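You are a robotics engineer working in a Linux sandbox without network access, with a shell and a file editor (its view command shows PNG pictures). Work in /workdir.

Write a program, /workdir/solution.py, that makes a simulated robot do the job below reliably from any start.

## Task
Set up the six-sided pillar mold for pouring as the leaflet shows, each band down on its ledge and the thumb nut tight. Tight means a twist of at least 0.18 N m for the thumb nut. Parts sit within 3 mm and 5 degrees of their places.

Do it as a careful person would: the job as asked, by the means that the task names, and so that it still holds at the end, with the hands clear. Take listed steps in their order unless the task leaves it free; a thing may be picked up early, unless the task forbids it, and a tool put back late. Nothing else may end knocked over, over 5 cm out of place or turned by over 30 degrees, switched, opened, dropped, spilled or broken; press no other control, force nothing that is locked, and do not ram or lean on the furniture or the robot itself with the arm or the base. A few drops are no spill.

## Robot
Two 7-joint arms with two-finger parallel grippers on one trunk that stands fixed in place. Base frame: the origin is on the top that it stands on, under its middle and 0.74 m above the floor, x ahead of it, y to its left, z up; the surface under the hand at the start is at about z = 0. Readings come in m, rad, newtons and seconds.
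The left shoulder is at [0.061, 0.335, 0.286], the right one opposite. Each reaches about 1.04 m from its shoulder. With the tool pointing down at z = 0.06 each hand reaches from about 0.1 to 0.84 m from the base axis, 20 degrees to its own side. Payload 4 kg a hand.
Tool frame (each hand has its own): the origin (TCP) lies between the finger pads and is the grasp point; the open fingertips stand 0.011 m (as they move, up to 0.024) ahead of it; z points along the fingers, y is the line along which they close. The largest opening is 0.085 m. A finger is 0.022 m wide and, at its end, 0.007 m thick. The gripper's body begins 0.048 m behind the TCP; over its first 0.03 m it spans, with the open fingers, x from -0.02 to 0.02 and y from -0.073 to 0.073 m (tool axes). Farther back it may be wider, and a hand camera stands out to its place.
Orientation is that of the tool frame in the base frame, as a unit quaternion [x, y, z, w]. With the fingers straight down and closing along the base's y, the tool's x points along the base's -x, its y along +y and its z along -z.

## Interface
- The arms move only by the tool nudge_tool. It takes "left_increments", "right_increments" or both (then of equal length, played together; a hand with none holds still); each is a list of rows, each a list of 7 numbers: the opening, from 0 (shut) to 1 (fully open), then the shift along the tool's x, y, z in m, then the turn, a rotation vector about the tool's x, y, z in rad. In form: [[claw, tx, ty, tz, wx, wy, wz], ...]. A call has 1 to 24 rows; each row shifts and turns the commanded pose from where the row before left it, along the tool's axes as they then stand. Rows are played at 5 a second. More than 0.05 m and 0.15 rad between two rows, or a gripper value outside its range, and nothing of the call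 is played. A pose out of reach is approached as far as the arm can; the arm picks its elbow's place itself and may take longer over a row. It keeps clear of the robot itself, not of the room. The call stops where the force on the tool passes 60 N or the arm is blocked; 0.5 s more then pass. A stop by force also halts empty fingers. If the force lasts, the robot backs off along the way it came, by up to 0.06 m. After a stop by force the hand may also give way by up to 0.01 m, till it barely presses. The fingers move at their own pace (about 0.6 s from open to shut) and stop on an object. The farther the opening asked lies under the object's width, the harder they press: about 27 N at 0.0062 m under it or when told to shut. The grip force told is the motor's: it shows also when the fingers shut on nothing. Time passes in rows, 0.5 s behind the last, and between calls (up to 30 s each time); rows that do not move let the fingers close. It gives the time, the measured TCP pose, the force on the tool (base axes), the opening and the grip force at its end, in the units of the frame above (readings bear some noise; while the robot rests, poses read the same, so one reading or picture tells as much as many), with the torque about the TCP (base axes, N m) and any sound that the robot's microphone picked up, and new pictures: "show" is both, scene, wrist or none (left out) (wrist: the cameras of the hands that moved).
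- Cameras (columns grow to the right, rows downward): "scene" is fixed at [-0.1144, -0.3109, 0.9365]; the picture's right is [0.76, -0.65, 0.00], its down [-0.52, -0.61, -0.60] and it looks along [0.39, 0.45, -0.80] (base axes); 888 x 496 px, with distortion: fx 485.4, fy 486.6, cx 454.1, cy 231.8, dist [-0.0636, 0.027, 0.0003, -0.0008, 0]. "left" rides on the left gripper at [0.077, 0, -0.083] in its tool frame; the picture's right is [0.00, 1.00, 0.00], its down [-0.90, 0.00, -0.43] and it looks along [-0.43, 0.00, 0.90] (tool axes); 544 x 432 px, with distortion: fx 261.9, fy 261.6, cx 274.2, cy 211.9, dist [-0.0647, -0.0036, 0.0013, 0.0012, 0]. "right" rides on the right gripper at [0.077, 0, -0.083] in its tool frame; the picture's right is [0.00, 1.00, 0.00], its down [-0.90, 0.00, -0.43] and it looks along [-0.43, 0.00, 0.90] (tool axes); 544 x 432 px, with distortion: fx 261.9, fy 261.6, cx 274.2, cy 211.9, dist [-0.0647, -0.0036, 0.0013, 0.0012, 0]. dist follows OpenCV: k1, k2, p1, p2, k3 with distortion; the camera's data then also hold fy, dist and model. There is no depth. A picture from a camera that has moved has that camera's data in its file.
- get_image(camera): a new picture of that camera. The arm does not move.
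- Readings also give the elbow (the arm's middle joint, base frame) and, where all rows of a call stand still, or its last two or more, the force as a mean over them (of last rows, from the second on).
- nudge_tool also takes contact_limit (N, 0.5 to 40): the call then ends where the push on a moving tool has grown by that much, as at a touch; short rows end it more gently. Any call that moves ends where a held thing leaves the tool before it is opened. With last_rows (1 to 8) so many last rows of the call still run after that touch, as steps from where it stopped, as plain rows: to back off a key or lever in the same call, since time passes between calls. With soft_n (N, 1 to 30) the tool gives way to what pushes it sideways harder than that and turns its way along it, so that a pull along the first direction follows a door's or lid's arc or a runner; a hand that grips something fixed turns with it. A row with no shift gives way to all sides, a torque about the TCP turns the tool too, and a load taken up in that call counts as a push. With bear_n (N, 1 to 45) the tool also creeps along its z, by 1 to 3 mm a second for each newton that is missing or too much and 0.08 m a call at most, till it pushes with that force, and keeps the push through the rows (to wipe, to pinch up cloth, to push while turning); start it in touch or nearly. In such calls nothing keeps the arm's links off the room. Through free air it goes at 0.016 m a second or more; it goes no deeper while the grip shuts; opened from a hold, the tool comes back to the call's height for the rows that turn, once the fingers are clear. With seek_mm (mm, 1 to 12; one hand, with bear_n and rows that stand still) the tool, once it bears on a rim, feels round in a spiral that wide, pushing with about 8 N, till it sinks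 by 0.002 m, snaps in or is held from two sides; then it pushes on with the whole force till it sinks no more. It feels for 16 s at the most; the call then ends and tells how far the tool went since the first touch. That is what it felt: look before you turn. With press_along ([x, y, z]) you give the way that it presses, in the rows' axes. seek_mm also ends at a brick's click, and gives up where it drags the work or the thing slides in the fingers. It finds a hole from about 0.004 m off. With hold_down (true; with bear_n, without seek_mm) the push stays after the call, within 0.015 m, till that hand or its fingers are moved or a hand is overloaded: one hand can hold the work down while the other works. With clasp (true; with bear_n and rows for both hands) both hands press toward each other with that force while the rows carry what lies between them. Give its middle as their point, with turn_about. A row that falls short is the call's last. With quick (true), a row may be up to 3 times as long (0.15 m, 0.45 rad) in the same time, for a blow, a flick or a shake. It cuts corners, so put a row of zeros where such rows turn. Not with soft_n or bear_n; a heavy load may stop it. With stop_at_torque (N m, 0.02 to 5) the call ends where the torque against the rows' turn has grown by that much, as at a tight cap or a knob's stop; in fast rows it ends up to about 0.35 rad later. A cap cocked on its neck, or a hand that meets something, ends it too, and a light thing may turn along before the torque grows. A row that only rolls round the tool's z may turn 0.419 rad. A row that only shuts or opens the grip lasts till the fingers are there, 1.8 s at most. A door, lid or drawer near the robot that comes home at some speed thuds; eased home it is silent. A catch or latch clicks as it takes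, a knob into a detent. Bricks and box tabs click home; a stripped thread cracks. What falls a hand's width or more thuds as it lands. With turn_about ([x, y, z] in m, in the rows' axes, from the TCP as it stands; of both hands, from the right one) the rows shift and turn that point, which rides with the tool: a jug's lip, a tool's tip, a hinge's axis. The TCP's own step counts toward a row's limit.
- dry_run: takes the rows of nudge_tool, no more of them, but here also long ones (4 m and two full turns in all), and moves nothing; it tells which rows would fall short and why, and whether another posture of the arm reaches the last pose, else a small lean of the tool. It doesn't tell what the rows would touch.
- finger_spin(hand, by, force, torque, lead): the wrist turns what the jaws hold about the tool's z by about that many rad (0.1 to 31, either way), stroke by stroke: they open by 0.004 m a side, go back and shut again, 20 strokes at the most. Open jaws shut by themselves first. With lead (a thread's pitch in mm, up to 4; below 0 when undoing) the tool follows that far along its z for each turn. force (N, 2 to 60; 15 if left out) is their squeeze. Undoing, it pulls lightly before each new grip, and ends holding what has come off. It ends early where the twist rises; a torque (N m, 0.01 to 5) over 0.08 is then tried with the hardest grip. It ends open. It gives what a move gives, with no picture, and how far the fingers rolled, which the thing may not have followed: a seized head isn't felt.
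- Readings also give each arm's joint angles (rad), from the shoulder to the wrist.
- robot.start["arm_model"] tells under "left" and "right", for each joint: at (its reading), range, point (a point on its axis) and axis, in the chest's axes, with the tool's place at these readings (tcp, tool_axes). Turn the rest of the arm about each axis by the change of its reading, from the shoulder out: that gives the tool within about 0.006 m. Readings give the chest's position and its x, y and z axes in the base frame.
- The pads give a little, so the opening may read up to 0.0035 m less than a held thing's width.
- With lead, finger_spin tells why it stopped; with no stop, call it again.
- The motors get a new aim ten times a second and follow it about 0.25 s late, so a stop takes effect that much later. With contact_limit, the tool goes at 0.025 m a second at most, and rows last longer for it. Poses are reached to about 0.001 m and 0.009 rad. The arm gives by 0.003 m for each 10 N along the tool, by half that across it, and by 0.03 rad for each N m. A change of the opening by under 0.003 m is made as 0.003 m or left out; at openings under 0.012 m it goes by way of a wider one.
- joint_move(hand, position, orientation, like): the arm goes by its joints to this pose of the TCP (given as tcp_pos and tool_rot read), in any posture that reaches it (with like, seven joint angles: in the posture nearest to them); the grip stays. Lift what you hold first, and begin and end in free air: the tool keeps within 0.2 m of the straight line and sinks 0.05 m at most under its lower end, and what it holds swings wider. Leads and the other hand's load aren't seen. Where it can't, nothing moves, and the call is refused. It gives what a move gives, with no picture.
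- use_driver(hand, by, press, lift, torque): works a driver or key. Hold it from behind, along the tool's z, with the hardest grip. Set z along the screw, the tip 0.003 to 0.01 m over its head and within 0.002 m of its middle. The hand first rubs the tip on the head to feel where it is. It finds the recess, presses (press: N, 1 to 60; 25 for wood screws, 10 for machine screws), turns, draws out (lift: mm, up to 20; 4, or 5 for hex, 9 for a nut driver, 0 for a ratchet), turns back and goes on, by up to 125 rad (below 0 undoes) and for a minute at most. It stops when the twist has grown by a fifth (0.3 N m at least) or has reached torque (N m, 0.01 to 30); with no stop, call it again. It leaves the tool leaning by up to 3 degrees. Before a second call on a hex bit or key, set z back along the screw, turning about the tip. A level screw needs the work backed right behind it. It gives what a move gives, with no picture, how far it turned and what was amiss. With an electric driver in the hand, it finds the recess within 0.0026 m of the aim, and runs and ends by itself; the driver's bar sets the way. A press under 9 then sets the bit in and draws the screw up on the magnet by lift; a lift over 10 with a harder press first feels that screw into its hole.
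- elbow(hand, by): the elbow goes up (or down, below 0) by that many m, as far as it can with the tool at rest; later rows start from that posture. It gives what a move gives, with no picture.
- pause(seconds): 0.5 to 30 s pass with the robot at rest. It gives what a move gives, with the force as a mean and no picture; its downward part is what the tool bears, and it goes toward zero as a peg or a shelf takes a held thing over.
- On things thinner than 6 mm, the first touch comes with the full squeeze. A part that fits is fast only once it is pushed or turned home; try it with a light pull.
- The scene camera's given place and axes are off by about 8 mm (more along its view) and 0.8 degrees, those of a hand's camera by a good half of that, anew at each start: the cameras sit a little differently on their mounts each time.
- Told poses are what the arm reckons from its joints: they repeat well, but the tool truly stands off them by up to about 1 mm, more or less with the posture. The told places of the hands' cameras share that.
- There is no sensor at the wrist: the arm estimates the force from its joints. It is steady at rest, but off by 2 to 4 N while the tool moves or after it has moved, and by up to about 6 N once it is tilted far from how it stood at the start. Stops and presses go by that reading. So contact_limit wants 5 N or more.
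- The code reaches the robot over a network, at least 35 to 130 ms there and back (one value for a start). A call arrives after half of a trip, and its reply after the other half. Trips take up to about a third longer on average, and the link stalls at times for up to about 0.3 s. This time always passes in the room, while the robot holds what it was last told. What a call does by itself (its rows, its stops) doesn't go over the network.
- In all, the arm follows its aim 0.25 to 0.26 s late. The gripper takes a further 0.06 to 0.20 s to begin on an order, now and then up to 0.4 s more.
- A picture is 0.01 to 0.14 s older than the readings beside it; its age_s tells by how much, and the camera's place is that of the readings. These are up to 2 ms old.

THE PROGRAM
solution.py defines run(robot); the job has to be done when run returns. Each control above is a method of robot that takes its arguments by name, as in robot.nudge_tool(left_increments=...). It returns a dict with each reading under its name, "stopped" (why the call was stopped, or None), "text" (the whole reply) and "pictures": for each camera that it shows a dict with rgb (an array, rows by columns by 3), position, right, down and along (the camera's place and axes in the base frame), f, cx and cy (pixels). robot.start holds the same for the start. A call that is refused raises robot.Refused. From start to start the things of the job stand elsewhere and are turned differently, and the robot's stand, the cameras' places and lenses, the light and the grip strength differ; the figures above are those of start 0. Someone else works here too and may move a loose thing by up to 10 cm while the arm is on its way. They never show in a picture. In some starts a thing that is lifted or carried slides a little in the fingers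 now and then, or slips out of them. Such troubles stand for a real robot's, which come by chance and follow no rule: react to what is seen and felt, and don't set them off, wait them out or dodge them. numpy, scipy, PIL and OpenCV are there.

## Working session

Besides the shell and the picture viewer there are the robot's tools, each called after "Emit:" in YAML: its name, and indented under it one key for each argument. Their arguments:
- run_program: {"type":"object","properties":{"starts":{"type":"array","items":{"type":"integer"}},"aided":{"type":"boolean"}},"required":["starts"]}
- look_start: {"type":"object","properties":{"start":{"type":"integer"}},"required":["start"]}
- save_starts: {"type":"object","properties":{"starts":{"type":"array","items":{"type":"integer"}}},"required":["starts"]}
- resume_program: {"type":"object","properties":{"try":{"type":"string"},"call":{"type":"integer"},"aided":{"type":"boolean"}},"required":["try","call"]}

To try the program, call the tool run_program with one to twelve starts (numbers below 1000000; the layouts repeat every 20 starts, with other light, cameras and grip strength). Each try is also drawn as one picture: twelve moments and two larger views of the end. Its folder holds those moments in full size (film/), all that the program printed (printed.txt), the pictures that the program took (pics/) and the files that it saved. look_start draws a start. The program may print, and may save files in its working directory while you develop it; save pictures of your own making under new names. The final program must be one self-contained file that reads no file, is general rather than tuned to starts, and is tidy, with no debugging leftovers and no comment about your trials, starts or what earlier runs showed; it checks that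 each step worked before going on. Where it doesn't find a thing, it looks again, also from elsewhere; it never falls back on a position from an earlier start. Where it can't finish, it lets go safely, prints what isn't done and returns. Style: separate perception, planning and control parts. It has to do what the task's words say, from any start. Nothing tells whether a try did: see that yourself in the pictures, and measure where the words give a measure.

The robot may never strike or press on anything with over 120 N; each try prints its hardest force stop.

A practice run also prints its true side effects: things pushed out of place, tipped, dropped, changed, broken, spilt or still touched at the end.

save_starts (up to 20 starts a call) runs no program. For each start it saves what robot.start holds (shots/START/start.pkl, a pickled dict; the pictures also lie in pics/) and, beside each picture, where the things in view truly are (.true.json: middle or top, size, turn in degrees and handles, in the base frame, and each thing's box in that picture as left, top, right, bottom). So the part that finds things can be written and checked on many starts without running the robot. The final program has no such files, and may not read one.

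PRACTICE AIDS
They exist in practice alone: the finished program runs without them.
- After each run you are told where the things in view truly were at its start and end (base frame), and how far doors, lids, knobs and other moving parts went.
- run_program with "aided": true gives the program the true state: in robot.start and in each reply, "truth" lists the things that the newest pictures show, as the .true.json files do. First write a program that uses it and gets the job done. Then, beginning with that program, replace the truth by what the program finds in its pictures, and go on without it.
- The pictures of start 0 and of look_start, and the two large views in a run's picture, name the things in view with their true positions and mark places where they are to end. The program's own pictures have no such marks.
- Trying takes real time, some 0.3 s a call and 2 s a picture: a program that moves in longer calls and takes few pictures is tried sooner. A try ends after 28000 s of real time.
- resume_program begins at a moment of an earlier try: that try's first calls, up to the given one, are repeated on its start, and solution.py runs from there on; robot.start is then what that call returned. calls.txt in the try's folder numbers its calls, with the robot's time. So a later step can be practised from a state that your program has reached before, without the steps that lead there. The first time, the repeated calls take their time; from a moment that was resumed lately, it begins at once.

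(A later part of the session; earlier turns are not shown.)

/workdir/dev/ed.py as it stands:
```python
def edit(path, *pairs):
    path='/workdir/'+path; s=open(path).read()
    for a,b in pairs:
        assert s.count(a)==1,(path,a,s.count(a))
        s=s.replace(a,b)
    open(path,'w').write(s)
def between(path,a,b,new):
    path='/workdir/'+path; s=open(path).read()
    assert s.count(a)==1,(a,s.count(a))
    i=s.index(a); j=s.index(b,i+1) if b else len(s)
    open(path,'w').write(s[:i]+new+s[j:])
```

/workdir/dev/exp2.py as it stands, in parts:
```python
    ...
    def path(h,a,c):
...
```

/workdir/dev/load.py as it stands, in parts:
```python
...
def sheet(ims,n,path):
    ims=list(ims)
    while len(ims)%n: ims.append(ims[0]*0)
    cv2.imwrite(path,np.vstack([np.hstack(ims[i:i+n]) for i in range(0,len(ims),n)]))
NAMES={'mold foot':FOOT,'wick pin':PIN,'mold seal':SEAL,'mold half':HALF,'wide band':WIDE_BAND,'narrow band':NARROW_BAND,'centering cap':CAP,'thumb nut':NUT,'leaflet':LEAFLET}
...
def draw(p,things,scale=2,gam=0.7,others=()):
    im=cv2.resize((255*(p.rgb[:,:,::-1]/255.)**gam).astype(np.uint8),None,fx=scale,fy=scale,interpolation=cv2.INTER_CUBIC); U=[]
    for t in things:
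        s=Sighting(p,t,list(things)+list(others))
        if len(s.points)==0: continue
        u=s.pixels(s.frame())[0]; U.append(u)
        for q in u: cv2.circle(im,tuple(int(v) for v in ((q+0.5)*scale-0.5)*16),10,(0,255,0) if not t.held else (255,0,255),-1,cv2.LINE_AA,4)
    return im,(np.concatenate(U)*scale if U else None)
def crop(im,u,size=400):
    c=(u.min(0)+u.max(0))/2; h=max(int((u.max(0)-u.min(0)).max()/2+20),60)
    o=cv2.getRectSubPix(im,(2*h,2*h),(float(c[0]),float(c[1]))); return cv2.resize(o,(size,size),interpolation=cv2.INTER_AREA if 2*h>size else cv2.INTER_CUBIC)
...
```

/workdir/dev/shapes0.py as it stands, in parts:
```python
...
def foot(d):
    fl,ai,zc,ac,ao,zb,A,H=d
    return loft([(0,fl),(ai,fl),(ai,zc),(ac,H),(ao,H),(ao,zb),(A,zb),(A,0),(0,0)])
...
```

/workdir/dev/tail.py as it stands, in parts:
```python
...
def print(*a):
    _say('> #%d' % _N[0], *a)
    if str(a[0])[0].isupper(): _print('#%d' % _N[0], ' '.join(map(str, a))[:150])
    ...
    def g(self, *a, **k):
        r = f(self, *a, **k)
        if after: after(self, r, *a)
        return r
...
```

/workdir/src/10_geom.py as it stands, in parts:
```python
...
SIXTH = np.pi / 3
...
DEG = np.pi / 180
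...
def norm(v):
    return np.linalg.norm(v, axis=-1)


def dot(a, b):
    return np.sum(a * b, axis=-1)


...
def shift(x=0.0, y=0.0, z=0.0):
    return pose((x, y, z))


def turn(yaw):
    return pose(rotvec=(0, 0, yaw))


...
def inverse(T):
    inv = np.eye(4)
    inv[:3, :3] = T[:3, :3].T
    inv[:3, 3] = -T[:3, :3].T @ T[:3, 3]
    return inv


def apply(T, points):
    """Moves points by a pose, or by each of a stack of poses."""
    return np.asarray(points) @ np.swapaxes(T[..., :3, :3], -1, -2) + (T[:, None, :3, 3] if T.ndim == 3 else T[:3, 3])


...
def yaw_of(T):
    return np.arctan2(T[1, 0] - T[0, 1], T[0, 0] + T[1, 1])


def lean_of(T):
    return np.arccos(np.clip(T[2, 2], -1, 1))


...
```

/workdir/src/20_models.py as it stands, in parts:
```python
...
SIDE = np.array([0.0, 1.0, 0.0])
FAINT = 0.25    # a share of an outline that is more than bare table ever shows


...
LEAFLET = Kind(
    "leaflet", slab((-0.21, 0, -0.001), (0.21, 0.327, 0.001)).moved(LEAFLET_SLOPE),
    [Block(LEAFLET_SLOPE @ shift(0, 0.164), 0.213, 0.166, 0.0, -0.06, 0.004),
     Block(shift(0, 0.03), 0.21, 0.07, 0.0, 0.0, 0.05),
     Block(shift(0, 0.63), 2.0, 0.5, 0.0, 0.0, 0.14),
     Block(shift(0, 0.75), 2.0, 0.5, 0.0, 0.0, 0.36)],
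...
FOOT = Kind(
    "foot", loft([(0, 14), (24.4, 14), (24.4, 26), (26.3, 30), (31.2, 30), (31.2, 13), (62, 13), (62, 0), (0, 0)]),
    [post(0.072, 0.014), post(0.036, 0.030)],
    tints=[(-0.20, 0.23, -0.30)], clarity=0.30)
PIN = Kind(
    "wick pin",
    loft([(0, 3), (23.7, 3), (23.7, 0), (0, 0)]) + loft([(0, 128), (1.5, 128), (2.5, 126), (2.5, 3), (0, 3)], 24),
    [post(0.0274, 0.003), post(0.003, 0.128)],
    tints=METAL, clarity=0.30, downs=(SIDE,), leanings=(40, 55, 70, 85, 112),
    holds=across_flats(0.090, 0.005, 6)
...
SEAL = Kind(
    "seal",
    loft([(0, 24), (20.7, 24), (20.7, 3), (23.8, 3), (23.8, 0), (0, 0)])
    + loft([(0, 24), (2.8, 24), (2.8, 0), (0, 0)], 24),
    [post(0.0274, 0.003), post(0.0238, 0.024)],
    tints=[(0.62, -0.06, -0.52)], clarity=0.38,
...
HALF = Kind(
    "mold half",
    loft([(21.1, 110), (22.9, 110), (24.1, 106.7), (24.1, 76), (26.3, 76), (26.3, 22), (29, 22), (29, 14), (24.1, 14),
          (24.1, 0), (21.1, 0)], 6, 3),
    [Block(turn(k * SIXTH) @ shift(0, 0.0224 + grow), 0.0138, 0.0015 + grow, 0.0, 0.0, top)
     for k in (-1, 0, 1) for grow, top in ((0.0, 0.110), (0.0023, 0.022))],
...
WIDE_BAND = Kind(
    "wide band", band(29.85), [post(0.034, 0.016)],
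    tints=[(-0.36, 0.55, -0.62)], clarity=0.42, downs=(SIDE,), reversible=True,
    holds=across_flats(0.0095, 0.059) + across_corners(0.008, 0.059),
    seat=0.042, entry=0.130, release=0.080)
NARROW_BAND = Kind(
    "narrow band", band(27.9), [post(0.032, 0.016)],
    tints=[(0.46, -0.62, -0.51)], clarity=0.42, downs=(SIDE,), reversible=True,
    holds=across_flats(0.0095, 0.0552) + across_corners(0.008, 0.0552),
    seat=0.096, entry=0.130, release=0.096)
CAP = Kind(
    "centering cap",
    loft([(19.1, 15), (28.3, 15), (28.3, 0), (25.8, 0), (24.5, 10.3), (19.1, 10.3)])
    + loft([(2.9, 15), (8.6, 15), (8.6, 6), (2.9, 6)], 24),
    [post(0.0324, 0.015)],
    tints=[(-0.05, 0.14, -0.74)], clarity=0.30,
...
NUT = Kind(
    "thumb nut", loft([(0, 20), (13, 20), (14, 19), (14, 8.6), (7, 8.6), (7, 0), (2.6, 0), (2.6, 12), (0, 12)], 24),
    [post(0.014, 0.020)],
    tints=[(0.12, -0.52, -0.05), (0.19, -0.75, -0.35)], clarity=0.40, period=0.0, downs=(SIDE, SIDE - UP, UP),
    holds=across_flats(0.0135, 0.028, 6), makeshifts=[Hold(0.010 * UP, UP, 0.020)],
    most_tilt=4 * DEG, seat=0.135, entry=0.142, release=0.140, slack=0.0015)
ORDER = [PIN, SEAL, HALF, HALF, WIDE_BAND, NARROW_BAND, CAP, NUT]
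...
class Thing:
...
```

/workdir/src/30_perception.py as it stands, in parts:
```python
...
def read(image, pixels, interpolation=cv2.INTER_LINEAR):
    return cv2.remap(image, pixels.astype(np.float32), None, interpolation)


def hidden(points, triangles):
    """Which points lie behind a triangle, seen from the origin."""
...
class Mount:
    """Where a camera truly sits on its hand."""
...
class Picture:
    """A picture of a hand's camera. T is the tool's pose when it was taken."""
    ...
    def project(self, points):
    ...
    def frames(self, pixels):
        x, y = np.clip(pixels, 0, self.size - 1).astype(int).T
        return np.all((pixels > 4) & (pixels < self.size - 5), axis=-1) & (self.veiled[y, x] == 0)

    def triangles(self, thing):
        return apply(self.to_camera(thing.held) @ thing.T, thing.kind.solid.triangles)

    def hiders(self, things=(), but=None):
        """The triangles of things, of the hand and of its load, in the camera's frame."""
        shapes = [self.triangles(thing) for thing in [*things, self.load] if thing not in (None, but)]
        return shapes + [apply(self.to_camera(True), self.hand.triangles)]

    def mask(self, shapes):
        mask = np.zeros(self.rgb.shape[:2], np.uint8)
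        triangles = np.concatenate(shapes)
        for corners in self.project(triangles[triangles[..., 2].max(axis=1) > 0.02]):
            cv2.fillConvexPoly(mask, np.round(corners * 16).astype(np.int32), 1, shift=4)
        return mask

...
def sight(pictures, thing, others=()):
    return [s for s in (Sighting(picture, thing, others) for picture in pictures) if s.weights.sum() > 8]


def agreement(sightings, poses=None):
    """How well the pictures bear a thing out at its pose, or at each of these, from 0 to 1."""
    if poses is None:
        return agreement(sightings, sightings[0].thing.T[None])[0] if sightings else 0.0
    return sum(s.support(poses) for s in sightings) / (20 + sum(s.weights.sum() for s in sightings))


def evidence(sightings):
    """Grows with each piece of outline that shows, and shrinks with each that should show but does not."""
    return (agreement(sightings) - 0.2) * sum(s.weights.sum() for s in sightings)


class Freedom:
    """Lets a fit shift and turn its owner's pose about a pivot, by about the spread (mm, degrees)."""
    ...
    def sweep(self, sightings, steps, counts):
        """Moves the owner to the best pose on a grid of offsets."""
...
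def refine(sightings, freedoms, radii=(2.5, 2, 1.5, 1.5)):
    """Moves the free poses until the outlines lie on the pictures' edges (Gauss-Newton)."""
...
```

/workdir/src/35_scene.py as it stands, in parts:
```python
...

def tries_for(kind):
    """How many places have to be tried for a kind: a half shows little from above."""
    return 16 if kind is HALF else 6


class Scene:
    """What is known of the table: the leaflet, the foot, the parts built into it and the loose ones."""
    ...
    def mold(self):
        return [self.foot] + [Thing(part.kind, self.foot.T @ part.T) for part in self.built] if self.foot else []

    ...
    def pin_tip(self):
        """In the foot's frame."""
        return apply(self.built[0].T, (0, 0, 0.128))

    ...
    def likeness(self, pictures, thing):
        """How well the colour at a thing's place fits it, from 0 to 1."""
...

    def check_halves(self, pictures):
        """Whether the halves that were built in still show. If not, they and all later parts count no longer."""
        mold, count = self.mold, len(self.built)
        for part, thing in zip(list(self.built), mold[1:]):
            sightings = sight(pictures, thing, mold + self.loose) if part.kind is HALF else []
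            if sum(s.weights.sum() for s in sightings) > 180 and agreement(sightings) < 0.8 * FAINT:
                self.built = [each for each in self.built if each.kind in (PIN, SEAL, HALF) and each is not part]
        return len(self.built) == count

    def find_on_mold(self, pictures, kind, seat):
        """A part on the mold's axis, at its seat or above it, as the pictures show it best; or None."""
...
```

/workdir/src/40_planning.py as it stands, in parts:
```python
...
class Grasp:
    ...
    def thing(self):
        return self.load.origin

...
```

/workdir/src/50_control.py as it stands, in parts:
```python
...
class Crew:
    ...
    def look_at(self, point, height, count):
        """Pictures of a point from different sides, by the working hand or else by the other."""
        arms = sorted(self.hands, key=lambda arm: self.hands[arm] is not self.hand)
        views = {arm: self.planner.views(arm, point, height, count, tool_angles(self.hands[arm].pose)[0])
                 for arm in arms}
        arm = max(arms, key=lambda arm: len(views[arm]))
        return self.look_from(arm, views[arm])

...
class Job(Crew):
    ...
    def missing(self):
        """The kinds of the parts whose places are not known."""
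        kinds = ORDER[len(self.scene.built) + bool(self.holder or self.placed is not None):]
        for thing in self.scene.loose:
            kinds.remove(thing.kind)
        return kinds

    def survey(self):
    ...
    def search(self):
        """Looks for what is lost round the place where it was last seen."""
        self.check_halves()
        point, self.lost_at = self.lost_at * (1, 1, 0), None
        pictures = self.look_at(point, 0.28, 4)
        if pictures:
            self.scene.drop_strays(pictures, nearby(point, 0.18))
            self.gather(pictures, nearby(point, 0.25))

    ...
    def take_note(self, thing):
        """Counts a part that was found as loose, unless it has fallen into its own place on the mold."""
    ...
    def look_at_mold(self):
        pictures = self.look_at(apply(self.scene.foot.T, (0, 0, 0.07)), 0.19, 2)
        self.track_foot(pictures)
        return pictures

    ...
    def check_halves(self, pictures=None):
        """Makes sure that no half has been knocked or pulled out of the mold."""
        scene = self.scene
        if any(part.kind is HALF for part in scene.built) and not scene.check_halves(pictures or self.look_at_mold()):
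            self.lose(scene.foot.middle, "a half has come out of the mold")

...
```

```bash
cd /workdir; export OMP_NUM_THREADS=1; cp -r src dev/old/src_050; cat > dev/moldlib.py <<'E'
exec(open('/workdir/dev/load.py').read())
K={k.name:k for k in NAMES.values()}
def rebuild(s):
    sc=Scene(); sc.calibrated=True
    for n,T,h in s['scene']:
        if h: continue
        elif n=='leaflet': sc.leaflet=Thing(LEAFLET,T)
        elif n=='foot': sc.foot=Thing(FOOT,T)
        elif norm((T[:3,3]-sc.foot.T[:3,3])[:2])<0.005 and T[2,2]>0.999: sc.built.append(Thing(K[n],inverse(sc.foot.T)@T))
        else: sc.loose.append(Thing(K[n],T))
    return sc
def case(c):
    return rebuild(c['shots'][-1]),[Picture(s,s['tcp'],Mount(s['mount']),s['opening']) for s in c['shots']]
def extra(run,lo,hi):
    S=[s for s in pickle.load(open(glob.glob(f'/workdir/runs/{run}*/shots.pkl')[0],'rb')) if lo<=s['call']<=hi]
    return dict(run=run,call=hi,shots=S)
def seat_of(sc,kind,yaw=0):
    c=sc.pin_tip[:2] if kind in (SEAL,CAP,NUT) else (0,0)
    return shift(*c,kind.seat)@turn(yaw)
E
cat > dev/t40.py <<'E'
exec(open('/workdir/dev/moldlib.py').read())
C=pickle.load(open('/workdir/dev/mold.pkl','rb'))
def support(P,things,extra): return sum(evidence(sight(P,t,things+extra)) for t in things)
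def surf_tint(p,thing,others):
    tri=p.triangles(thing); rng=np.random.default_rng(0)
    area=np.maximum(-dot(np.cross(tri[:,1]-tri[:,0],tri[:,2]-tri[:,0]),tri[:,0]),0)
    pts=np.einsum('ij,ijk->ik',rng.dirichlet((1,1,1),400),tri[rng.choice(len(tri),400,p=area/area.sum())])
    pts=pts[p.frames(p.project(pts))]
    pts=pts[~hidden(pts,np.concatenate([tri,*p.hiders(others,thing)]))]
    if len(pts)<20: return None
    inside=p.mask([tri]); g=lambda m,w: cv2.dilate(m,np.ones((w,w),np.uint8))
    table=g(inside|p.mask(p.hiders(others)),7)==0; beside=table&(g(inside,31)>0)
    if beside.sum()<300: beside=table&(g(inside,121)>0)
    r,gr,b=np.log(np.median(read(p.rgb,p.project(pts)[None])[0],axis=0)+4)-np.log(np.median(p.rgb[beside],axis=0)+4)
    return np.array([r-gr,b-gr,gr])
def like(P,thing,others):
    t=[x for x in (surf_tint(p,thing,others) for p in P) if x is not None]
    if not t: return 0,None
    lee=0.08+0.45*norm(thing.kind.tints[0][:2]); off=(np.median(t,axis=0)-thing.kind.tints)/(lee,lee,0.7)
    return 1/(1+(norm(off).min()/1.3)**4),np.median(t,axis=0)
R={}
for c in C[:int(sys.argv[1])]:
    sc,P=case(c); n=c['n']; built=list(sc.built)
    for pos,m in ((True,n-1),(False,n)):
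        if m>7 or ORDER[m] is HALF: continue
        sc.built=built[:m]; kind=ORDER[m]
        part=sc.find_on_mold(P,kind,seat_of(sc,kind))
        if part is None: R.setdefault((kind.name,pos),[]).append((0,-99,0,0,0,0,0)); continue
        o=sc.mold+sc.screens
        gain=support(P,sc.mold+[part],sc.screens)-support(P,sc.mold,sc.screens)
        l,t=like(P,part,o)
        R.setdefault((kind.name,pos),[]).append((agreement(sight(P,part,o)),gain,l,sc.likeness(P,part),*(t if t is not None else (0,0,0))))
for k,v in sorted(R.items()):
    v=np.array(v); ok=v[:,0]>0
    print(k,len(v),'found',ok.sum()); 
    if ok.any(): print('   min',v[ok].min(0),'\n   med',np.median(v[ok],0),'\n   max',v[ok].max(0))
E
time python dev/t40.py 208
```

```text
('centering cap', False) 26 found 23
   min [   0.251 -242.105    0.114    0.058   -0.006   -0.135   -0.35 ] 
   med [   0.283 -202.302    0.428    0.248    0.043    0.014   -0.167] 
   max [   0.338 -154.245    0.736    0.603    0.15     0.073   -0.061]
('centering cap', True) 26 found 26
   min [  0.519 211.725   0.753   0.799  -0.108   0.123  -0.921] 
   med [  0.588 274.191   0.998   0.997  -0.058   0.173  -0.725] 
   max [  0.654 302.887   1.      1.     -0.016   0.241  -0.336]
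('narrow band', False) 26 found 15
   min [  0.259 -19.21    0.11    0.116  -0.07   -0.036  -0.476] 
   med [ 0.287  3.293  0.157  0.173 -0.009  0.024 -0.098] 
   max [ 0.351 34.347  0.228  0.249  0.031  0.146  0.026]
('narrow band', True) 26 found 26
   min [  0.725 116.863   0.287   0.422   0.441  -1.309  -0.594] 
   med [  0.76  139.243   0.902   0.756   0.493  -0.928  -0.396] 
   max [  0.804 163.27    0.993   0.992   0.584  -0.768  -0.108]
('seal', False) 26 found 19
   min [  0.255 -74.501   0.07    0.072  -0.132   0.144  -0.175] 
   med [  0.332 -28.934   0.095   0.099  -0.089   0.18    0.157] 
   max [  0.379 -22.161   0.126   0.13   -0.068   0.218   0.299]
('seal', True) 26 found 26
   min [ 0.669 70.206  0.985  0.994  0.597 -0.087 -0.619] 
   med [ 0.735 92.919  0.999  1.     0.693 -0.038 -0.529] 
   max [  0.791 117.769   1.      1.      0.78   -0.015  -0.374]
('thumb nut', False) 26 found 0
('thumb nut', True) 26 found 26
   min [  0.675 141.608   0.794   0.862   0.061  -0.912  -0.51 ] 
   med [  0.773 171.997   0.993   0.995   0.13   -0.519   0.07 ] 
   max [  0.848 214.113   1.      1.      0.201  -0.292   0.452]
('wick pin', True) 26 found 26
   min [ 0.539 56.115  0.961  0.938 -0.151  0.118 -0.199] 
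   med [ 0.635 71.405  0.996  0.998 -0.087  0.181  0.111] 
   max [ 0.667 86.512  1.     1.    -0.06   0.221  0.327]
('wide band', False) 26 found 20
   min [  0.253 -44.821   0.351   0.231  -0.154   0.088  -0.625] 
   med [  0.289 -32.265   0.503   0.314  -0.096   0.153  -0.464] 
   max [  0.362 -16.391   0.608   0.423  -0.051   0.194  -0.321]
('wide band', True) 26 found 26
   min [ 0.676 49.642  0.621  0.732 -0.756  0.55  -0.821] 
   med [  0.758 100.228   0.831   0.883  -0.66    0.646  -0.647] 
   max [  0.796 124.82    0.988   0.998  -0.52    0.753  -0.436]
real	1m8.779s
user	1m5.713s
sys	0m2.968s
```

```bash
cd /workdir; export OMP_NUM_THREADS=1; cat > dev/t41.py <<'E'
exec(open('/workdir/dev/moldlib.py').read())
C=pickle.load(open('/workdir/dev/mold.pkl','rb'))
def support(P,things,extra): return sum(evidence(sight(P,t,things+extra)) for t in things)
def read_halves(sc,P):
    base=[t for t in sc.mold if t.kind in (FOOT,PIN,SEAL)]
    out={():support(P,base,sc.screens)}
    for ks in [(k,) for k in range(6)]+[(k,k+3) for k in range(3)]:
        halves=[Thing(HALF,sc.foot.T@shift(z=HALF.seat)@turn(k*SIXTH)) for k in ks]
        for h in halves:
            s=sight(P,h,base+halves+sc.screens)
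            f=Freedom(h,(1,1,2,2,2,2),h.T)
            f.sweep(s,(0,0,1.5,1,1,0),(0,0,2,5,1,0))
            refine(s,[f])
        out[ks]=support(P,base+halves,sc.screens)
    return out
cases=[c for c in C if c['n'] in (2,3,4)]+[dict(extra('050_start232',242,244),n='pair'),dict(extra('050_start232',396,398),n='pair'),dict(extra('050_start232',432,435),n='one'),dict(extra('050_start232',489,492),n='one')]
for c in cases:
    sc,P=case(c); t0=time.time(); o=read_halves(sc,P)
    true=tuple(sorted(round(yaw_of(b.T)/SIXTH)%6 for b in sc.built if b.kind is HALF))
    rank=sorted(o,key=lambda k:-o[k])
    print(c['run'],c['n'],len(P),true,'OK' if rank[0]==true else '--',[(k,round(o[k]-o[true])) for k in rank[:5]],round(time.time()-t0,1))
E
time python dev/t41.py
```

```text
036_start218 2 2 () OK [((), 0), ((2,), -167), ((1,), -188), ((3,), -197), ((4,), -212)] 0.5
036_start218 3 2 (3,) OK [((3,), 0), ((4,), -134), ((0, 3), -169), ((2,), -176), ((), -180)] 0.4
036_start218 4 2 (0, 3) -- [((1, 4), 22), ((2, 5), 8), ((0, 3), 0), ((4,), -162), ((3,), -180)] 0.5
036_start221 2 2 () OK [((), 0), ((1,), -136), ((0,), -164), ((5,), -211), ((2,), -219)] 0.4
036_start221 3 2 (5,) OK [((5,), 0), ((2, 5), -100), ((0, 3), -116), ((1, 4), -130), ((0,), -148)] 0.4
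036_start221 4 2 (2, 5) -- [((1, 4), 25), ((0, 3), 25), ((2, 5), 0), ((5,), -106), ((0,), -109)] 0.4
036_start222 2 2 () OK [((), 0), ((1,), -136), ((0,), -186), ((2,), -188), ((5,), -221)] 0.4
036_start222 3 2 (2,) OK [((2,), 0), ((1,), -169), ((3,), -224), ((), -253), ((2, 5), -260)] 0.4
036_start222 4 2 (2, 5) -- [((1, 4), 23), ((0, 3), 17), ((2, 5), 0), ((2,), -139), ((3,), -140)] 0.4
036_start223 2 2 () OK [((), 0), ((5,), -178), ((4,), -205), ((0,), -209), ((3,), -230)] 0.5
036_start223 3 2 (2,) OK [((2,), 0), ((3,), -151), ((2, 5), -154), ((1,), -183), ((), -187)] 0.4
036_start223 4 2 (2, 5) -- [((0, 3), 23), ((1, 4), 20), ((2, 5), 0), ((4,), -91), ((5,), -103)] 0.4
037_start209 2 2 () OK [((), 0), ((0,), -149), ((1,), -162), ((5,), -213), ((2,), -229)] 0.4
037_start209 3 2 (0,) OK [((0,), 0), ((0, 3), -115), ((5,), -150), ((1, 4), -156), ((1,), -157)] 0.4
037_start209 4 2 (0, 3) -- [((2, 5), 5), ((1, 4), 1), ((0, 3), 0), ((3,), -156), ((4,), -159)] 0.4
037_start303 2 2 () OK [((), 0), ((5,), -190), ((0,), -191), ((4,), -203), ((3,), -228)] 0.4
037_start303 3 2 (2,) OK [((2,), 0), ((3,), -145), ((2, 5), -161), ((0, 3), -201), ((1,), -202)] 0.4
037_start303 4 2 (2, 5) -- [((1, 4), 2), ((2, 5), 0), ((0, 3), -6), ((4,), -134), ((5,), -139)] 0.4
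037_start304 2 2 () OK [((), 0), ((1,), -151), ((0,), -164), ((2,), -188), ((5,), -242)] 0.4
037_start304 3 2 (1,) OK [((1,), 0), ((2,), -148), ((1, 4), -175), ((2, 5), -204), ((0,), -209)] 0.4
037_start304 4 2 (1, 4) -- [((2, 5), 26), ((0, 3), 11), ((1, 4), 0), ((3,), -131), ((4,), -146)] 0.4
041_start310 2 2 () OK [((), 0), ((2,), -143), ((3,), -175), ((1,), -220), ((4,), -225)] 0.4
041_start310 3 2 (0,) OK [((0,), 0), ((0, 3), -115), ((2, 5), -144), ((1, 4), -151), ((5,), -169)] 0.4
041_start310 4 2 (0, 3) -- [((2, 5), 15), ((1, 4), 13), ((0, 3), 0), ((5,), -146), ((0,), -156)] 0.4
041_start311 2 2 () OK [((), 0), ((0,), -158), ((1,), -182), ((5,), -208), ((4,), -228)] 0.4
041_start311 3 2 (1,) OK [((1,), 0), ((2,), -164), ((0,), -213), ((1, 4), -224), ((), -248)] 0.4
041_start311 4 2 (1, 4) -- [((0, 3), 8), ((1, 4), 0), ((2, 5), -13), ((4,), -150), ((3,), -158)] 0.4
041_start312 2 2 () OK [((), 0), ((4,), -188), ((5,), -194), ((3,), -213), ((0,), -221)] 0.4
041_start312 3 2 (1,) OK [((1,), 0), ((1, 4), -129), ((2,), -153), ((0, 3), -157), ((2, 5), -161)] 0.4
041_start312 4 2 (1, 4) -- [((2, 5), 28), ((0, 3), 16), ((1, 4), 0), ((5,), -140), ((4,), -159)] 0.4
041_start313 2 2 () OK [((), 0), ((1,), -156), ((0,), -180), ((2,), -199), ((3,), -228)] 0.4
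041_start313 3 2 (2,) OK [((2,), 0), ((1,), -168), ((3,), -221), ((2, 5), -224), ((1, 4), -252)] 0.4
041_start313 4 2 (2, 5) -- [((1, 4), 17), ((2, 5), 0), ((0, 3), -5), ((2,), -107), ((3,), -116)] 0.4
041_start314 2 2 () OK [((), 0), ((4,), -149), ((3,), -183), ((5,), -201), ((2,), -217)] 0.4
041_start314 3 2 (2,) OK [((2,), 0), ((3,), -126), ((2, 5), -183), ((1,), -193), ((), -241)] 0.4
041_start314 4 2 (2, 5) -- [((1, 4), 6), ((2, 5), 0), ((0, 3), -22), ((2,), -133), ((3,), -146)] 0.4
041_start315 2 2 () OK [((), 0), ((3,), -163), ((2,), -177), ((4,), -177), ((1,), -224)] 0.4
041_start315 3 2 (2,) OK [((2,), 0), ((1,), -126), ((2, 5), -152), ((1, 4), -168), ((0, 3), -189)] 0.4
041_start315 4 2 (2, 5) OK [((2, 5), 0), ((0, 3), -7), ((1, 4), -11), ((0,), -122), ((5,), -133)] 0.4
041_start316 2 2 () OK [((), 0), ((2,), -140), ((1,), -185), ((3,), -204), ((0,), -216)] 0.4
041_start316 3 2 (2,) OK [((2,), 0), ((3,), -149), ((2, 5), -185), ((1,), -208), ((0, 3), -217)] 0.4
041_start316 4 2 (2, 5) -- [((1, 4), 20), ((0, 3), 10), ((2, 5), 0), ((4,), -127), ((5,), -127)] 0.4
048_start317 2 2 () OK [((), 0), ((3,), -145), ((2,), -175), ((4,), -178), ((1,), -216)] 0.4
048_start317 3 2 (2,) OK [((2,), 0), ((2, 5), -125), ((1,), -125), ((0, 3), -160), ((3,), -162)] 0.4
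048_start317 4 2 (2, 5) -- [((1, 4), 2), ((2, 5), 0), ((0, 3), -3), ((3,), -122), ((2,), -147)] 0.4
048_start319 2 2 () OK [((), 0), ((2,), -151), ((3,), -170), ((1,), -171), ((4,), -234)] 0.4
048_start319 3 2 (2,) OK [((2,), 0), ((3,), -142), ((0, 3), -150), ((2, 5), -154), ((1, 4), -166)] 0.4
048_start319 4 2 (2, 5) -- [((0, 3), 3), ((2, 5), 0), ((1, 4), -3), ((4,), -146), ((5,), -162)] 0.4
048_start320 2 2 () OK [((), 0), ((4,), -196), ((5,), -211), ((3,), -228), ((1,), -235)] 0.4
048_start320 3 2 (3,) OK [((3,), 0), ((4,), -137), ((0, 3), -141), ((1, 4), -183), ((2, 5), -191)] 0.4
048_start320 4 2 (0, 3) -- [((2, 5), 13), ((1, 4), 5), ((0, 3), 0), ((5,), -122), ((0,), -127)] 0.4
048_start321 2 2 () OK [((), 0), ((0,), -129), ((1,), -132), ((2,), -184), ((5,), -203)] 0.4
048_start321 3 2 (5,) OK [((5,), 0), ((2, 5), -69), ((0, 3), -104), ((1, 4), -109), ((4,), -141)] 0.4
048_start321 4 2 (2, 5) -- [((1, 4), 8), ((2, 5), 0), ((0, 3), -2), ((5,), -132), ((0,), -145)] 0.4
048_start322 2 2 () OK [((), 0), ((1,), -126), ((2,), -166), ((0,), -173), ((5,), -208)] 0.4
048_start322 3 2 (2,) OK [((2,), 0), ((1,), -129), ((2, 5), -173), ((3,), -173), ((), -193)] 0.4
048_start322 4 2 (2, 5) -- [((1, 4), 9), ((0, 3), 8), ((2, 5), 0), ((3,), -137), ((2,), -153)] 0.4
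048_start323 2 2 () OK [((), 0), ((5,), -184), ((0,), -202), ((4,), -211), ((3,), -225)] 0.4
048_start323 3 2 (2,) OK [((2,), 0), ((3,), -136), ((2, 5), -165), ((1,), -179), ((), -188)] 0.4
048_start323 4 2 (2, 5) -- [((1, 4), 25), ((0, 3), 15), ((2, 5), 0), ((4,), -92), ((5,), -102)] 0.4
048_start324 2 2 () OK [((), 0), ((1,), -150), ((0,), -173), ((2,), -197), ((5,), -245)] 0.4
048_start324 3 2 (1,) OK [((1,), 0), ((2,), -121), ((1, 4), -168), ((), -176), ((0,), -184)] 0.4
048_start324 4 2 (1, 4) -- [((2, 5), 8), ((1, 4), 0), ((0, 3), -13), ((3,), -115), ((4,), -121)] 0.4
050_start226 2 2 () OK [((), 0), ((4,), -148), ((0,), -159), ((5,), -185), ((3,), -227)] 0.4
050_start226 3 2 (2,) OK [((2,), 0), ((3,), -120), ((2, 5), -156), ((0, 3), -172), ((1, 4), -175)] 0.4
050_start226 4 2 (2, 5) -- [((1, 4), 3), ((2, 5), 0), ((0, 3), -2), ((5,), -130), ((0,), -131)] 0.4
050_start228 2 2 () OK [((), 0), ((1,), -138), ((2,), -176), ((0,), -191), ((5,), -218)] 0.4
050_start228 3 2 (0,) OK [((0,), 0), ((5,), -138), ((0, 3), -150), ((2, 5), -162), ((1, 4), -168)] 0.4
050_start228 4 2 (0, 3) OK [((0, 3), 0), ((1, 4), 0), ((2, 5), -4), ((2,), -149), ((3,), -154)] 0.4
050_start229 2 2 () OK [((), 0), ((0,), -152), ((1,), -164), ((2,), -222), ((5,), -227)] 0.4
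050_start229 3 2 (2,) OK [((2,), 0), ((2, 5), -133), ((3,), -161), ((1, 4), -169), ((0, 3), -175)] 0.4
050_start229 4 2 (2, 5) -- [((0, 3), 10), ((1, 4), 9), ((2, 5), 0), ((4,), -158), ((5,), -188)] 0.4
050_start230 2 2 () OK [((), 0), ((2,), -132), ((3,), -162), ((4,), -206), ((1,), -236)] 0.4
050_start230 3 2 (0,) OK [((0,), 0), ((0, 3), -67), ((1, 4), -85), ((2, 5), -100), ((1,), -126)] 0.4
050_start230 4 2 (0, 3) -- [((2, 5), 21), ((1, 4), 9), ((0, 3), 0), ((3,), -143), ((4,), -149)] 0.4
050_start233 2 2 () OK [((), 0), ((1,), -157), ((0,), -192), ((2,), -214), ((3,), -237)] 0.4
050_start233 3 2 (2,) OK [((2,), 0), ((1,), -199), ((3,), -226), ((2, 5), -266), ((), -270)] 0.4
050_start233 4 2 (2, 5) OK [((2, 5), 0), ((1, 4), -7), ((0, 3), -23), ((0,), -138), ((5,), -142)] 0.4
050_start232 pair 2 () -- [((1, 4), 437), ((4,), 289), ((2, 5), 289), ((0, 3), 262), ((3,), 201)] 0.4
050_start232 pair 2 (3,) -- [((1, 4), 329), ((0, 3), 154), ((2, 5), 147), ((4,), 142), ((5,), 83)] 0.4
050_start232 one 2 () OK [((), 0), ((2,), -143), ((3,), -184), ((1,), -194), ((0,), -210)] 0.4
050_start232 one 2 (3,) -- [((4,), 124), ((1, 4), 33), ((2, 5), 14), ((0, 3), 14), ((5,), 5)] 0.4
real	0m37.547s
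user	0m37.016s
sys	0m0.473s
```

```bash
cd /workdir; export OMP_NUM_THREADS=1; cat > /tmp/e2.py <<'E'
import sys; sys.path.insert(0,'dev')
from ed import edit, between
s=open('src/35_scene.py').read()
i=s.index('    def check_halves(self, pictures):')
s=s[:i]+'''    def halves_in_foot(self, pictures):
        """None, one or both halves, whichever accounts best for the mold's edges; in doubt, those built in."""
        mold, options = self.mold, []
        for sixths in [()] + [(k,) for k in range(6)] + [(k, k + 3) for k in range(3)]:
            halves = [Thing(HALF, self.foot.T @ shift(z=HALF.seat) @ turn(k * SIXTH)) for k in sixths]
            parts = [part for part in mold if part.kind is not HALF] + halves
            merit = 50 * sum(is_among(half, mold) for half in halves)
            for half in halves:
                sightings, freedom = sight(pictures, half, parts + self.screens), Freedom(half, np.full(6, 2), half.T)
                freedom.sweep(sightings, (0, 0, 1.5, 1, 1, 0), (0, 0, 2, 5, 1, 0))
                refine(sightings, [freedom])
            merit += sum(evidence(sight(pictures, part, parts + self.screens)) for part in parts)
            options.append((-merit, halves))
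        return min(options, key=cost_of)[1]

    def check_halves(self, pictures):
        """Whether the halves that were built in still show. If not, they and all later parts count no longer."""
        seen = self.halves_in_foot(pictures)
        gone = [part for part, thing in zip(self.built, self.mold[1:])
                if part.kind is HALF and not is_among(thing, seen)]
        if gone:
            self.built = [part for part in self.built if part.kind in (PIN, SEAL, HALF) and part not in gone]
        return not gone

    def find_on_mold(self, pictures, kind, seat):
        """A part on the mold's axis, at its seat or above it, as the pictures show it best; or None."""
        others, options = self.others(self.foot) + [self.foot], []
        for rise in np.arange(0, kind.entry - kind.seat + 0.005, 0.008):
            part = Thing(kind, self.foot.T @ shift(z=rise) @ seat)
            freedom = Freedom(part, (1, 1, 5, 2, 2, 4), shift(*part.T[:3, 3]))
            freedom.sweep(sight(pictures, part, others), (0, 0, 1, 0, 0, 3), (0, 0, 4, 0, 0, 2))
            refine(sight(pictures, part, others), [freedom])
            options.append((-agreement(sight(pictures, part, others)), part))
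        cost, part = min(options, key=cost_of)
        return part if -cost > CLEAR or -cost * self.likeness(pictures, part) > FAINT else None

    def find_fallen_in(self, pictures, kind):
        """A part that shows in the mold and is not yet known to be there, or None."""
        if kind is HALF:
            return next((half for half in self.halves_in_foot(pictures) if not is_among(half, self.things)), None)
        return self.find_on_mold(pictures, kind, shift(z=kind.seat))
'''
open('src/35_scene.py','w').write(s)
edit('src/35_scene.py',
('''def tries_for(kind):''','''def is_among(thing, others):
    return any(other.kind is thing.kind and norm(other.middle - thing.middle) < 0.009 for other in others)


def tries_for(kind):'''))
edit('src/20_models.py',
('''FAINT = 0.25    # a share of an outline that is more than bare table ever shows
''','''FAINT = 0.25    # a share of an outline that is more than bare table ever shows,
CLEAR = 0.45    # and one that is more than the edges of the mold can feign
'''))
edit('src/50_control.py',
('''        kinds = ORDER[len(self.scene.built) + bool(self.holder or self.placed is not None):]
        for thing in self.scene.loose:
            kinds.remove(thing.kind)
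        return kinds
''','''        kinds = Counter(ORDER[len(self.scene.built) + bool(self.holder or self.placed is not None):])
        return list((kinds - Counter(thing.kind for thing in self.scene.loose)).elements())
'''),
('''        """Looks for what is lost round the place where it was last seen."""
        self.check_halves()
        point, self.lost_at = self.lost_at * (1, 1, 0), None
        pictures = self.look_at(point, 0.28, 4)
        if pictures:
''','''        """Looks for what is lost: in the mold, and round the place where it was last seen."""
        kind, pictures = ORDER[len(self.scene.built)], self.look_at_mold()
        self.check_halves(pictures)
        thing = kind in self.missing and self.scene.find_fallen_in(pictures, kind)
        if thing:
            self.take_note(thing)
        point, self.lost_at = self.lost_at * (1, 1, 0), None
        pictures = self.look_at(point, 0.28, 4) if self.missing else []
        if pictures:
'''))
E
python /tmp/e2.py; awk 'length>120{print FILENAME": "FNR}' src/*.py
cat > dev/t42.py <<'E'
# regression of check_halves / find_on_mold / find_fallen_in on recorded mold views
exec(open('/workdir/dev/moldlib.py').read())
C=pickle.load(open('/workdir/dev/mold.pkl','rb')); R=Counter()
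for c in C[int(sys.argv[1])::int(sys.argv[2])]:
    sc,P=case(c); n=c['n']; built=list(sc.built); loose=list(sc.loose)
    def note(what,ok):
        R[what,bool(ok)]+=1
        if not ok: print('BAD',c['run'],c['call'],n,what)
        sc.built=list(built)
    if n>=3: note('halves stay',sc.check_halves(P))
    if n>=4:
        sc.built=built[:-1]; note('halves stay with unknown part',sc.check_halves(P))
    kind=ORDER[n-1]; sc.built=built[:-1]
    seat=seat_of(sc,kind,SIXTH*round(yaw_of(built[-1].T)/SIXTH))
    note('inspect '+kind.name,sc.find_on_mold(P,kind,seat))
    sc.built=built[:-1]; t=sc.find_fallen_in(P,kind)
    ok=t and norm(t.middle-apply(sc.foot.T@built[-1].T,kind.solid.middle))<0.003 and lean_of(t.T)<4*DEG
    note('fallen in '+kind.name,ok)
    if n<8: note('absent '+ORDER[n].name,not sc.find_fallen_in(P,ORDER[n]))
    if n in(2,3):
        for k in ([0,1,2,3,4,5] if n==2 else [round(yaw_of(built[-1].T)/SIXTH)+3])[::2]:
            sc.built=built+[Thing(HALF,shift(z=HALF.seat)@turn(k*SIXTH))]; r=sc.check_halves(P); note('gone half',not r and len(sc.built)==n)
for k,v in sorted(R.items()): print(k,v)
E
(python dev/t42.py 0 2 > /tmp/a.txt &  python dev/t42.py 1 2 > /tmp/b.txt; wait); cat /tmp/a.txt /tmp/b.txt
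```

```text
BAD 037_start303 551 5 halves stay
BAD 037_start303 551 5 halves stay with unknown part
BAD 037_start303 616 7 halves stay
BAD 037_start303 616 7 halves stay with unknown part
BAD 037_start304 329 7 halves stay with unknown part
BAD 041_start313 315 7 halves stay with unknown part
BAD 048_start324 332 7 halves stay with unknown part
('absent mold half', True) 26
('absent narrow band', True) 26
('absent seal', True) 26
('absent thumb nut', True) 26
('fallen in centering cap', True) 26
('fallen in mold half', True) 26
('fallen in wick pin', True) 26
('fallen in wide band', True) 26
('gone half', True) 26
('halves stay', False) 2
('halves stay', True) 76
('halves stay with unknown part', False) 5
('halves stay with unknown part', True) 47
('inspect centering cap', True) 26
('inspect mold half', True) 26
('inspect wick pin', True) 26
('inspect wide band', True) 26
BAD 037_start303 585 6 halves stay
BAD 037_start304 484 8 halves stay with unknown part
('absent centering cap', True) 26
('absent mold half', True) 26
('absent wide band', True) 26
('fallen in mold half', True) 26
('fallen in narrow band', True) 26
('fallen in seal', True) 26
('fallen in thumb nut', True) 26
('gone half', True) 78
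('halves stay', False) 1
('halves stay', True) 77
('halves stay with unknown part', False) 1
('halves stay with unknown part', True) 77
('inspect mold half', True) 26
('inspect narrow band', True) 26
('inspect seal', True) 26
('inspect thumb nut', True) 26
```

```bash
cd /workdir; export OMP_NUM_THREADS=1; cat > dev/t43.py <<'E'
exec(open('/workdir/dev/moldlib.py').read())
C=pickle.load(open('/workdir/dev/mold.pkl','rb')); ims=[]
for run,call,drop in (('037_start303',551,0),('037_start303',616,0),('037_start304',329,1),('041_start313',315,1),('037_start304',484,1)):
    c=[c for c in C if c['run']==run and c['call']==call][0]; sc,P=case(c)
    print([(b.kind.name,round(yaw_of(b.T)/DEG)) for b in sc.built])
    if drop: sc.built=sc.built[:-1]
    H=sc.halves_in_foot(P); print(run,[(round(yaw_of(inverse(sc.foot.T)@h.T)/DEG),round(lean_of(h.T)/DEG,1),is_among(h,sc.mold)) for h in H])
    for p in P:
        im,u=draw(p,[t for t in sc.mold if t.kind is not HALF]+H,2); ims.append(crop(im,u,330))
sheet(ims,4,'/workdir/dev/o.png')
E
python dev/t43.py
```

```text
[('wick pin', 0), ('seal', -1), ('mold half', 120), ('mold half', -61), ('wide band', -1)]
037_start303 [(-60, np.float64(0.9), True)]
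[('wick pin', 0), ('seal', -1), ('mold half', 120), ('mold half', -61), ('wide band', -1), ('narrow band', 120), ('centering cap', 0)]
037_start303 [(-60, np.float64(1.8), True)]
[('wick pin', 60), ('seal', -58), ('mold half', 60), ('mold half', -120), ('wide band', 120), ('narrow band', 60), ('centering cap', -60)]
037_start304 [(0, np.float64(0.6), False), (180, np.float64(3.0), False)]
[('wick pin', 120), ('seal', 59), ('mold half', 120), ('mold half', -60), ('wide band', 60), ('narrow band', -60), ('centering cap', 60)]
041_start313 [(-60, np.float64(4.3), True)]
[('wick pin', 60), ('seal', -58), ('mold half', 60), ('mold half', -120), ('wide band', 120), ('narrow band', 60), ('centering cap', -60), ('thumb nut', -60)]
037_start304 [(-120, np.float64(0.4), True)]
```

View /workdir/dev/o.png

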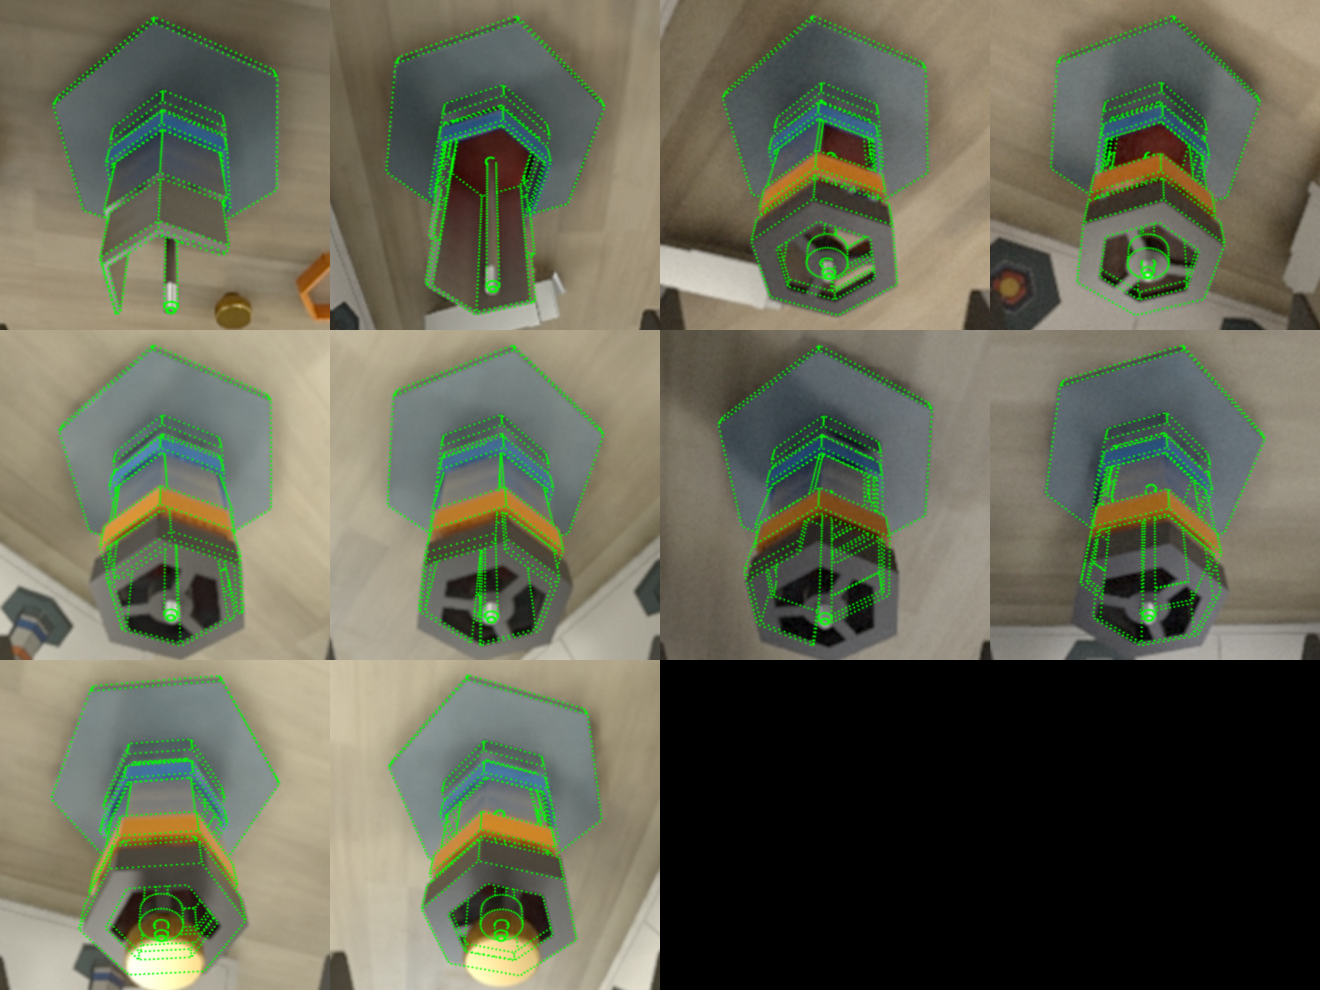

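```bash
cd /workdir; export OMP_NUM_THREADS=1; cat > /tmp/e3.py <<'E'
import sys; sys.path.insert(0,'dev')
from ed import edit, between
edit('src/50_control.py',
('''        """Makes sure that no half has been knocked or pulled out of the mold."""
        scene = self.scene
        if any(part.kind is HALF for part in scene.built) and not scene.check_halves(pictures or self.look_at_mold()):
''','''        """Until both bands hold them, makes sure that no half has been knocked or pulled out of the mold."""
        scene, kinds = self.scene, [part.kind for part in self.scene.built]
        if HALF in kinds and NARROW_BAND not in kinds and not scene.check_halves(pictures or self.look_at_mold()):
'''))
E
python /tmp/e3.py
cat > dev/t44.py <<'E'
exec(open('/workdir/dev/moldlib.py').read())
for run,lo,hi,first,kind in (('050_start231',277,279,1,WIDE_BAND),('050_start232',242,244,0,HALF)):
    c=extra(run,lo,hi); sc,P=case(c)
    sc=rebuild(c['shots'][0]); print([b.kind.name for b in sc.built], sc.check_halves(P))
    t=sc.find_fallen_in(P,kind); e=inverse(sc.foot.T)@t.T; print(e[:3,3],lean_of(e)/DEG,yaw_of(e)/DEG)
E
python dev/t44.py; python dev/t21.py 050_start227 187 seal; grep -n "found seal" runs/050_start227/log.txt | head -5; cat dev/t34.py
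```

```text
['wick pin', 'seal', 'mold half', 'mold half'] True
[-0.    -0.001  0.043] 0.6775573673547199 1.1517264740648847
['wick pin', 'seal', 'mold half'] True
[0.001 0.    0.022] 1.6846765372599144 -120.08540148831342
[('wide band', array([0.259, 0.03 , 0.008])), ('narrow band', array([ 0.184, -0.059,  0.008])), ('thumb nut', array([ 0.384, -0.111,  0.01 ])), ('centering cap', array([0.391, 0.171, 0.007])), ('mold half', array([0.464, 0.333, 0.055])), ('mold half', array([0.386, 0.275, 0.055]))]
32:   #121 found seal 4  []
33:   #150 found seal 14  [(array([-0.014,  0.073,  0.029]), 35)]
34:   #181 found seal 14  [(array([-0.016,  0.086,  0.022]), 98)]
35:   #188 found seal 2  [(array([-0.014,  0.087,  0.022]), 98)]
38:   #200 found seal 4  [(array([-0.014,  0.086,  0.022]), 98)]
# planner coverage for fallen parts that touch an obstacle: target kinds count
exec(open('/workdir/dev/load.py').read())
import json, multiprocessing as mp
from collections import defaultdict
K={k.name:k for k in NAMES.values()}
def layout(n):
    return survey(100+n)[2], pickle.load(open(f'/workdir/shots/{n}/start.pkl','rb'))
try: L=pickle.load(open('/workdir/dev/layouts.pkl','rb'))
except Exception:
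    L=[]
    for n in range(20):
        th,st=layout(n); st={k:v for k,v in st.items() if k!='pictures'}
        L.append(([(t.kind.name,t.T) for t in th],st))
    pickle.dump(L,open('/workdir/dev/layouts.pkl','wb'))
def make(seed,kind,target):
    rng=np.random.default_rng(seed); th,st=L[seed%20]; sc=Scene(); sc.calibrated=True
    for n,T in th:
        if n=='leaflet': sc.leaflet=Thing(LEAFLET,T)
        elif n=='foot': sc.foot=Thing(FOOT,T)
        else: sc.loose.append(Thing(K[n],T))
    step=ORDER.index(kind)+(kind is HALF and int(rng.integers(2)))
    for i,k in enumerate(ORDER[:step+1]):
        sc.loose.remove(sc.loose_of(k)[0])
        if i<step: sc.built.append(Thing(k,shift(z=k.seat)@turn(np.pi*(i==3))))
    pl=Planner([Arm(st,x) for x in('left','right')],sc)
    blocks=MAST+[a.pedestal for a in pl.arms]+[b for t in sc.things for b in t.blocks if t is not sc.leaflet]
    blocks+=[Block(LEAFLET_SLOPE@shift(0,0.164),0.21,0.164,0.0,-0.06,0.001).moved(sc.leaflet.T)]
    pts=kind.solid.sample(0.004)[0]
    for _ in range(200):
        ri=int(rng.integers(len(kind.rests))); R=turn(rng.uniform(0,6.28))@kind.rests[ri]
        if target=='leaflet':
            goal=apply(sc.leaflet.T,(rng.uniform(-0.19,0.19),-0.0965,0)); d=-sc.leaflet.T[:3,1]
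        elif target=='foot': goal=sc.foot.T[:3,3]; d=level(rng.uniform(0,6.28))
        elif target=='robot':
            goal=[np.zeros(3),pl.arms[0].shoulder*(1,1,0),pl.arms[1].shoulder*(1,1,0)][rng.integers(3)]; d=level(rng.uniform(-1.3,1.3))
        elif target=='part':
            if not sc.loose: return None
            goal=sc.loose[rng.integers(len(sc.loose))].middle*(1,1,0); d=level(rng.uniform(0,6.28))
        else: goal=np.array([rng.uniform(0.05,0.7),rng.uniform(-.45,.45),0]); d=level(rng.uniform(0,6.28))
        for s in np.arange(0,0.16,0.001):
            T=shift(*(goal+s*d))@R
            if min(b.distance(apply(T,pts)).min() for b in blocks)>0.0003: break
        else: continue
        if apply(inverse(sc.leaflet.T),T[:3,3])[1]>0.1: continue
        t=Thing(kind,T); sc.loose.append(t); return sc,pl,t,ri
def job(a):
    seed,kn,target=a; m=make(seed,K[kn],target)
    if not m: return a,None
    sc,pl,t,ri=m; t0=time.time(); g=pl.grasp_for([t]); how='ok'
    if not g: t0=time.time(); g=pl.rough_grasp_for([t]); how='rough'
    t1=time.time()
    if not g: g=pl.next_grasp([t]); how='free' if g else 'NONE'
    return a,(how,ri,t1-t0)
if __name__=='__main__' and len(sys.argv)>3:
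    kinds=[k for k in K if K[k] in ORDER] if sys.argv[2]=='all' else sys.argv[2].split(',')
    with mp.get_context('fork').Pool(2) as P:
        for target in sys.argv[1].split(','):
            for kn in kinds:
                R=[(a,r) for a,r in P.map(job,[(s,kn,target) for s in range(int(sys.argv[3]))],1) if r]
                if R: print(target,kn,dict(Counter(r[0] for a,r in R)),'t max %.1f'%max(r[2] for a,r in R),'fails (seed,rest)',[(a[0],r[1]) for a,r in R if r[0]=='NONE'],flush=True)Traceback (most recent call last):
  File "/workdir/dev/t21.py", line 18, in <module>
    t0=time.time(); g=pl.next_grasp(sc.loose_of(k))
                      ~~~~~~~~~~~~~^^^^^^^^^^^^^^^^
  File "/workdir/src/40_planning.py", line 363, in next_grasp
    return (self.grasp_for(things) or self.grasp_to_free(things, self.grasp_for)
                                      ~~~~~~~~~~~~~~~~~~^^^^^^^^^^^^^^^^^^^^^^^^
  File "/workdir/src/40_planning.py", line 353, in grasp_to_free
    for other in sorted((other for other in self.scene.loose if other not in things), key=distance)[:3]:
                 ~~~~~~^^^^^^^^^^^^^^^^^^^^^^^^^^^^^^^^^^^^^^^^^^^^^^^^^^^^^^^^^^^^^^^^^^^^^^^^^^^^
  File "/workdir/src/40_planning.py", line 350, in distance
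    return min(norm(other.middle - thing.middle) for thing in things)
ValueError: min() iterable argument is empty
```

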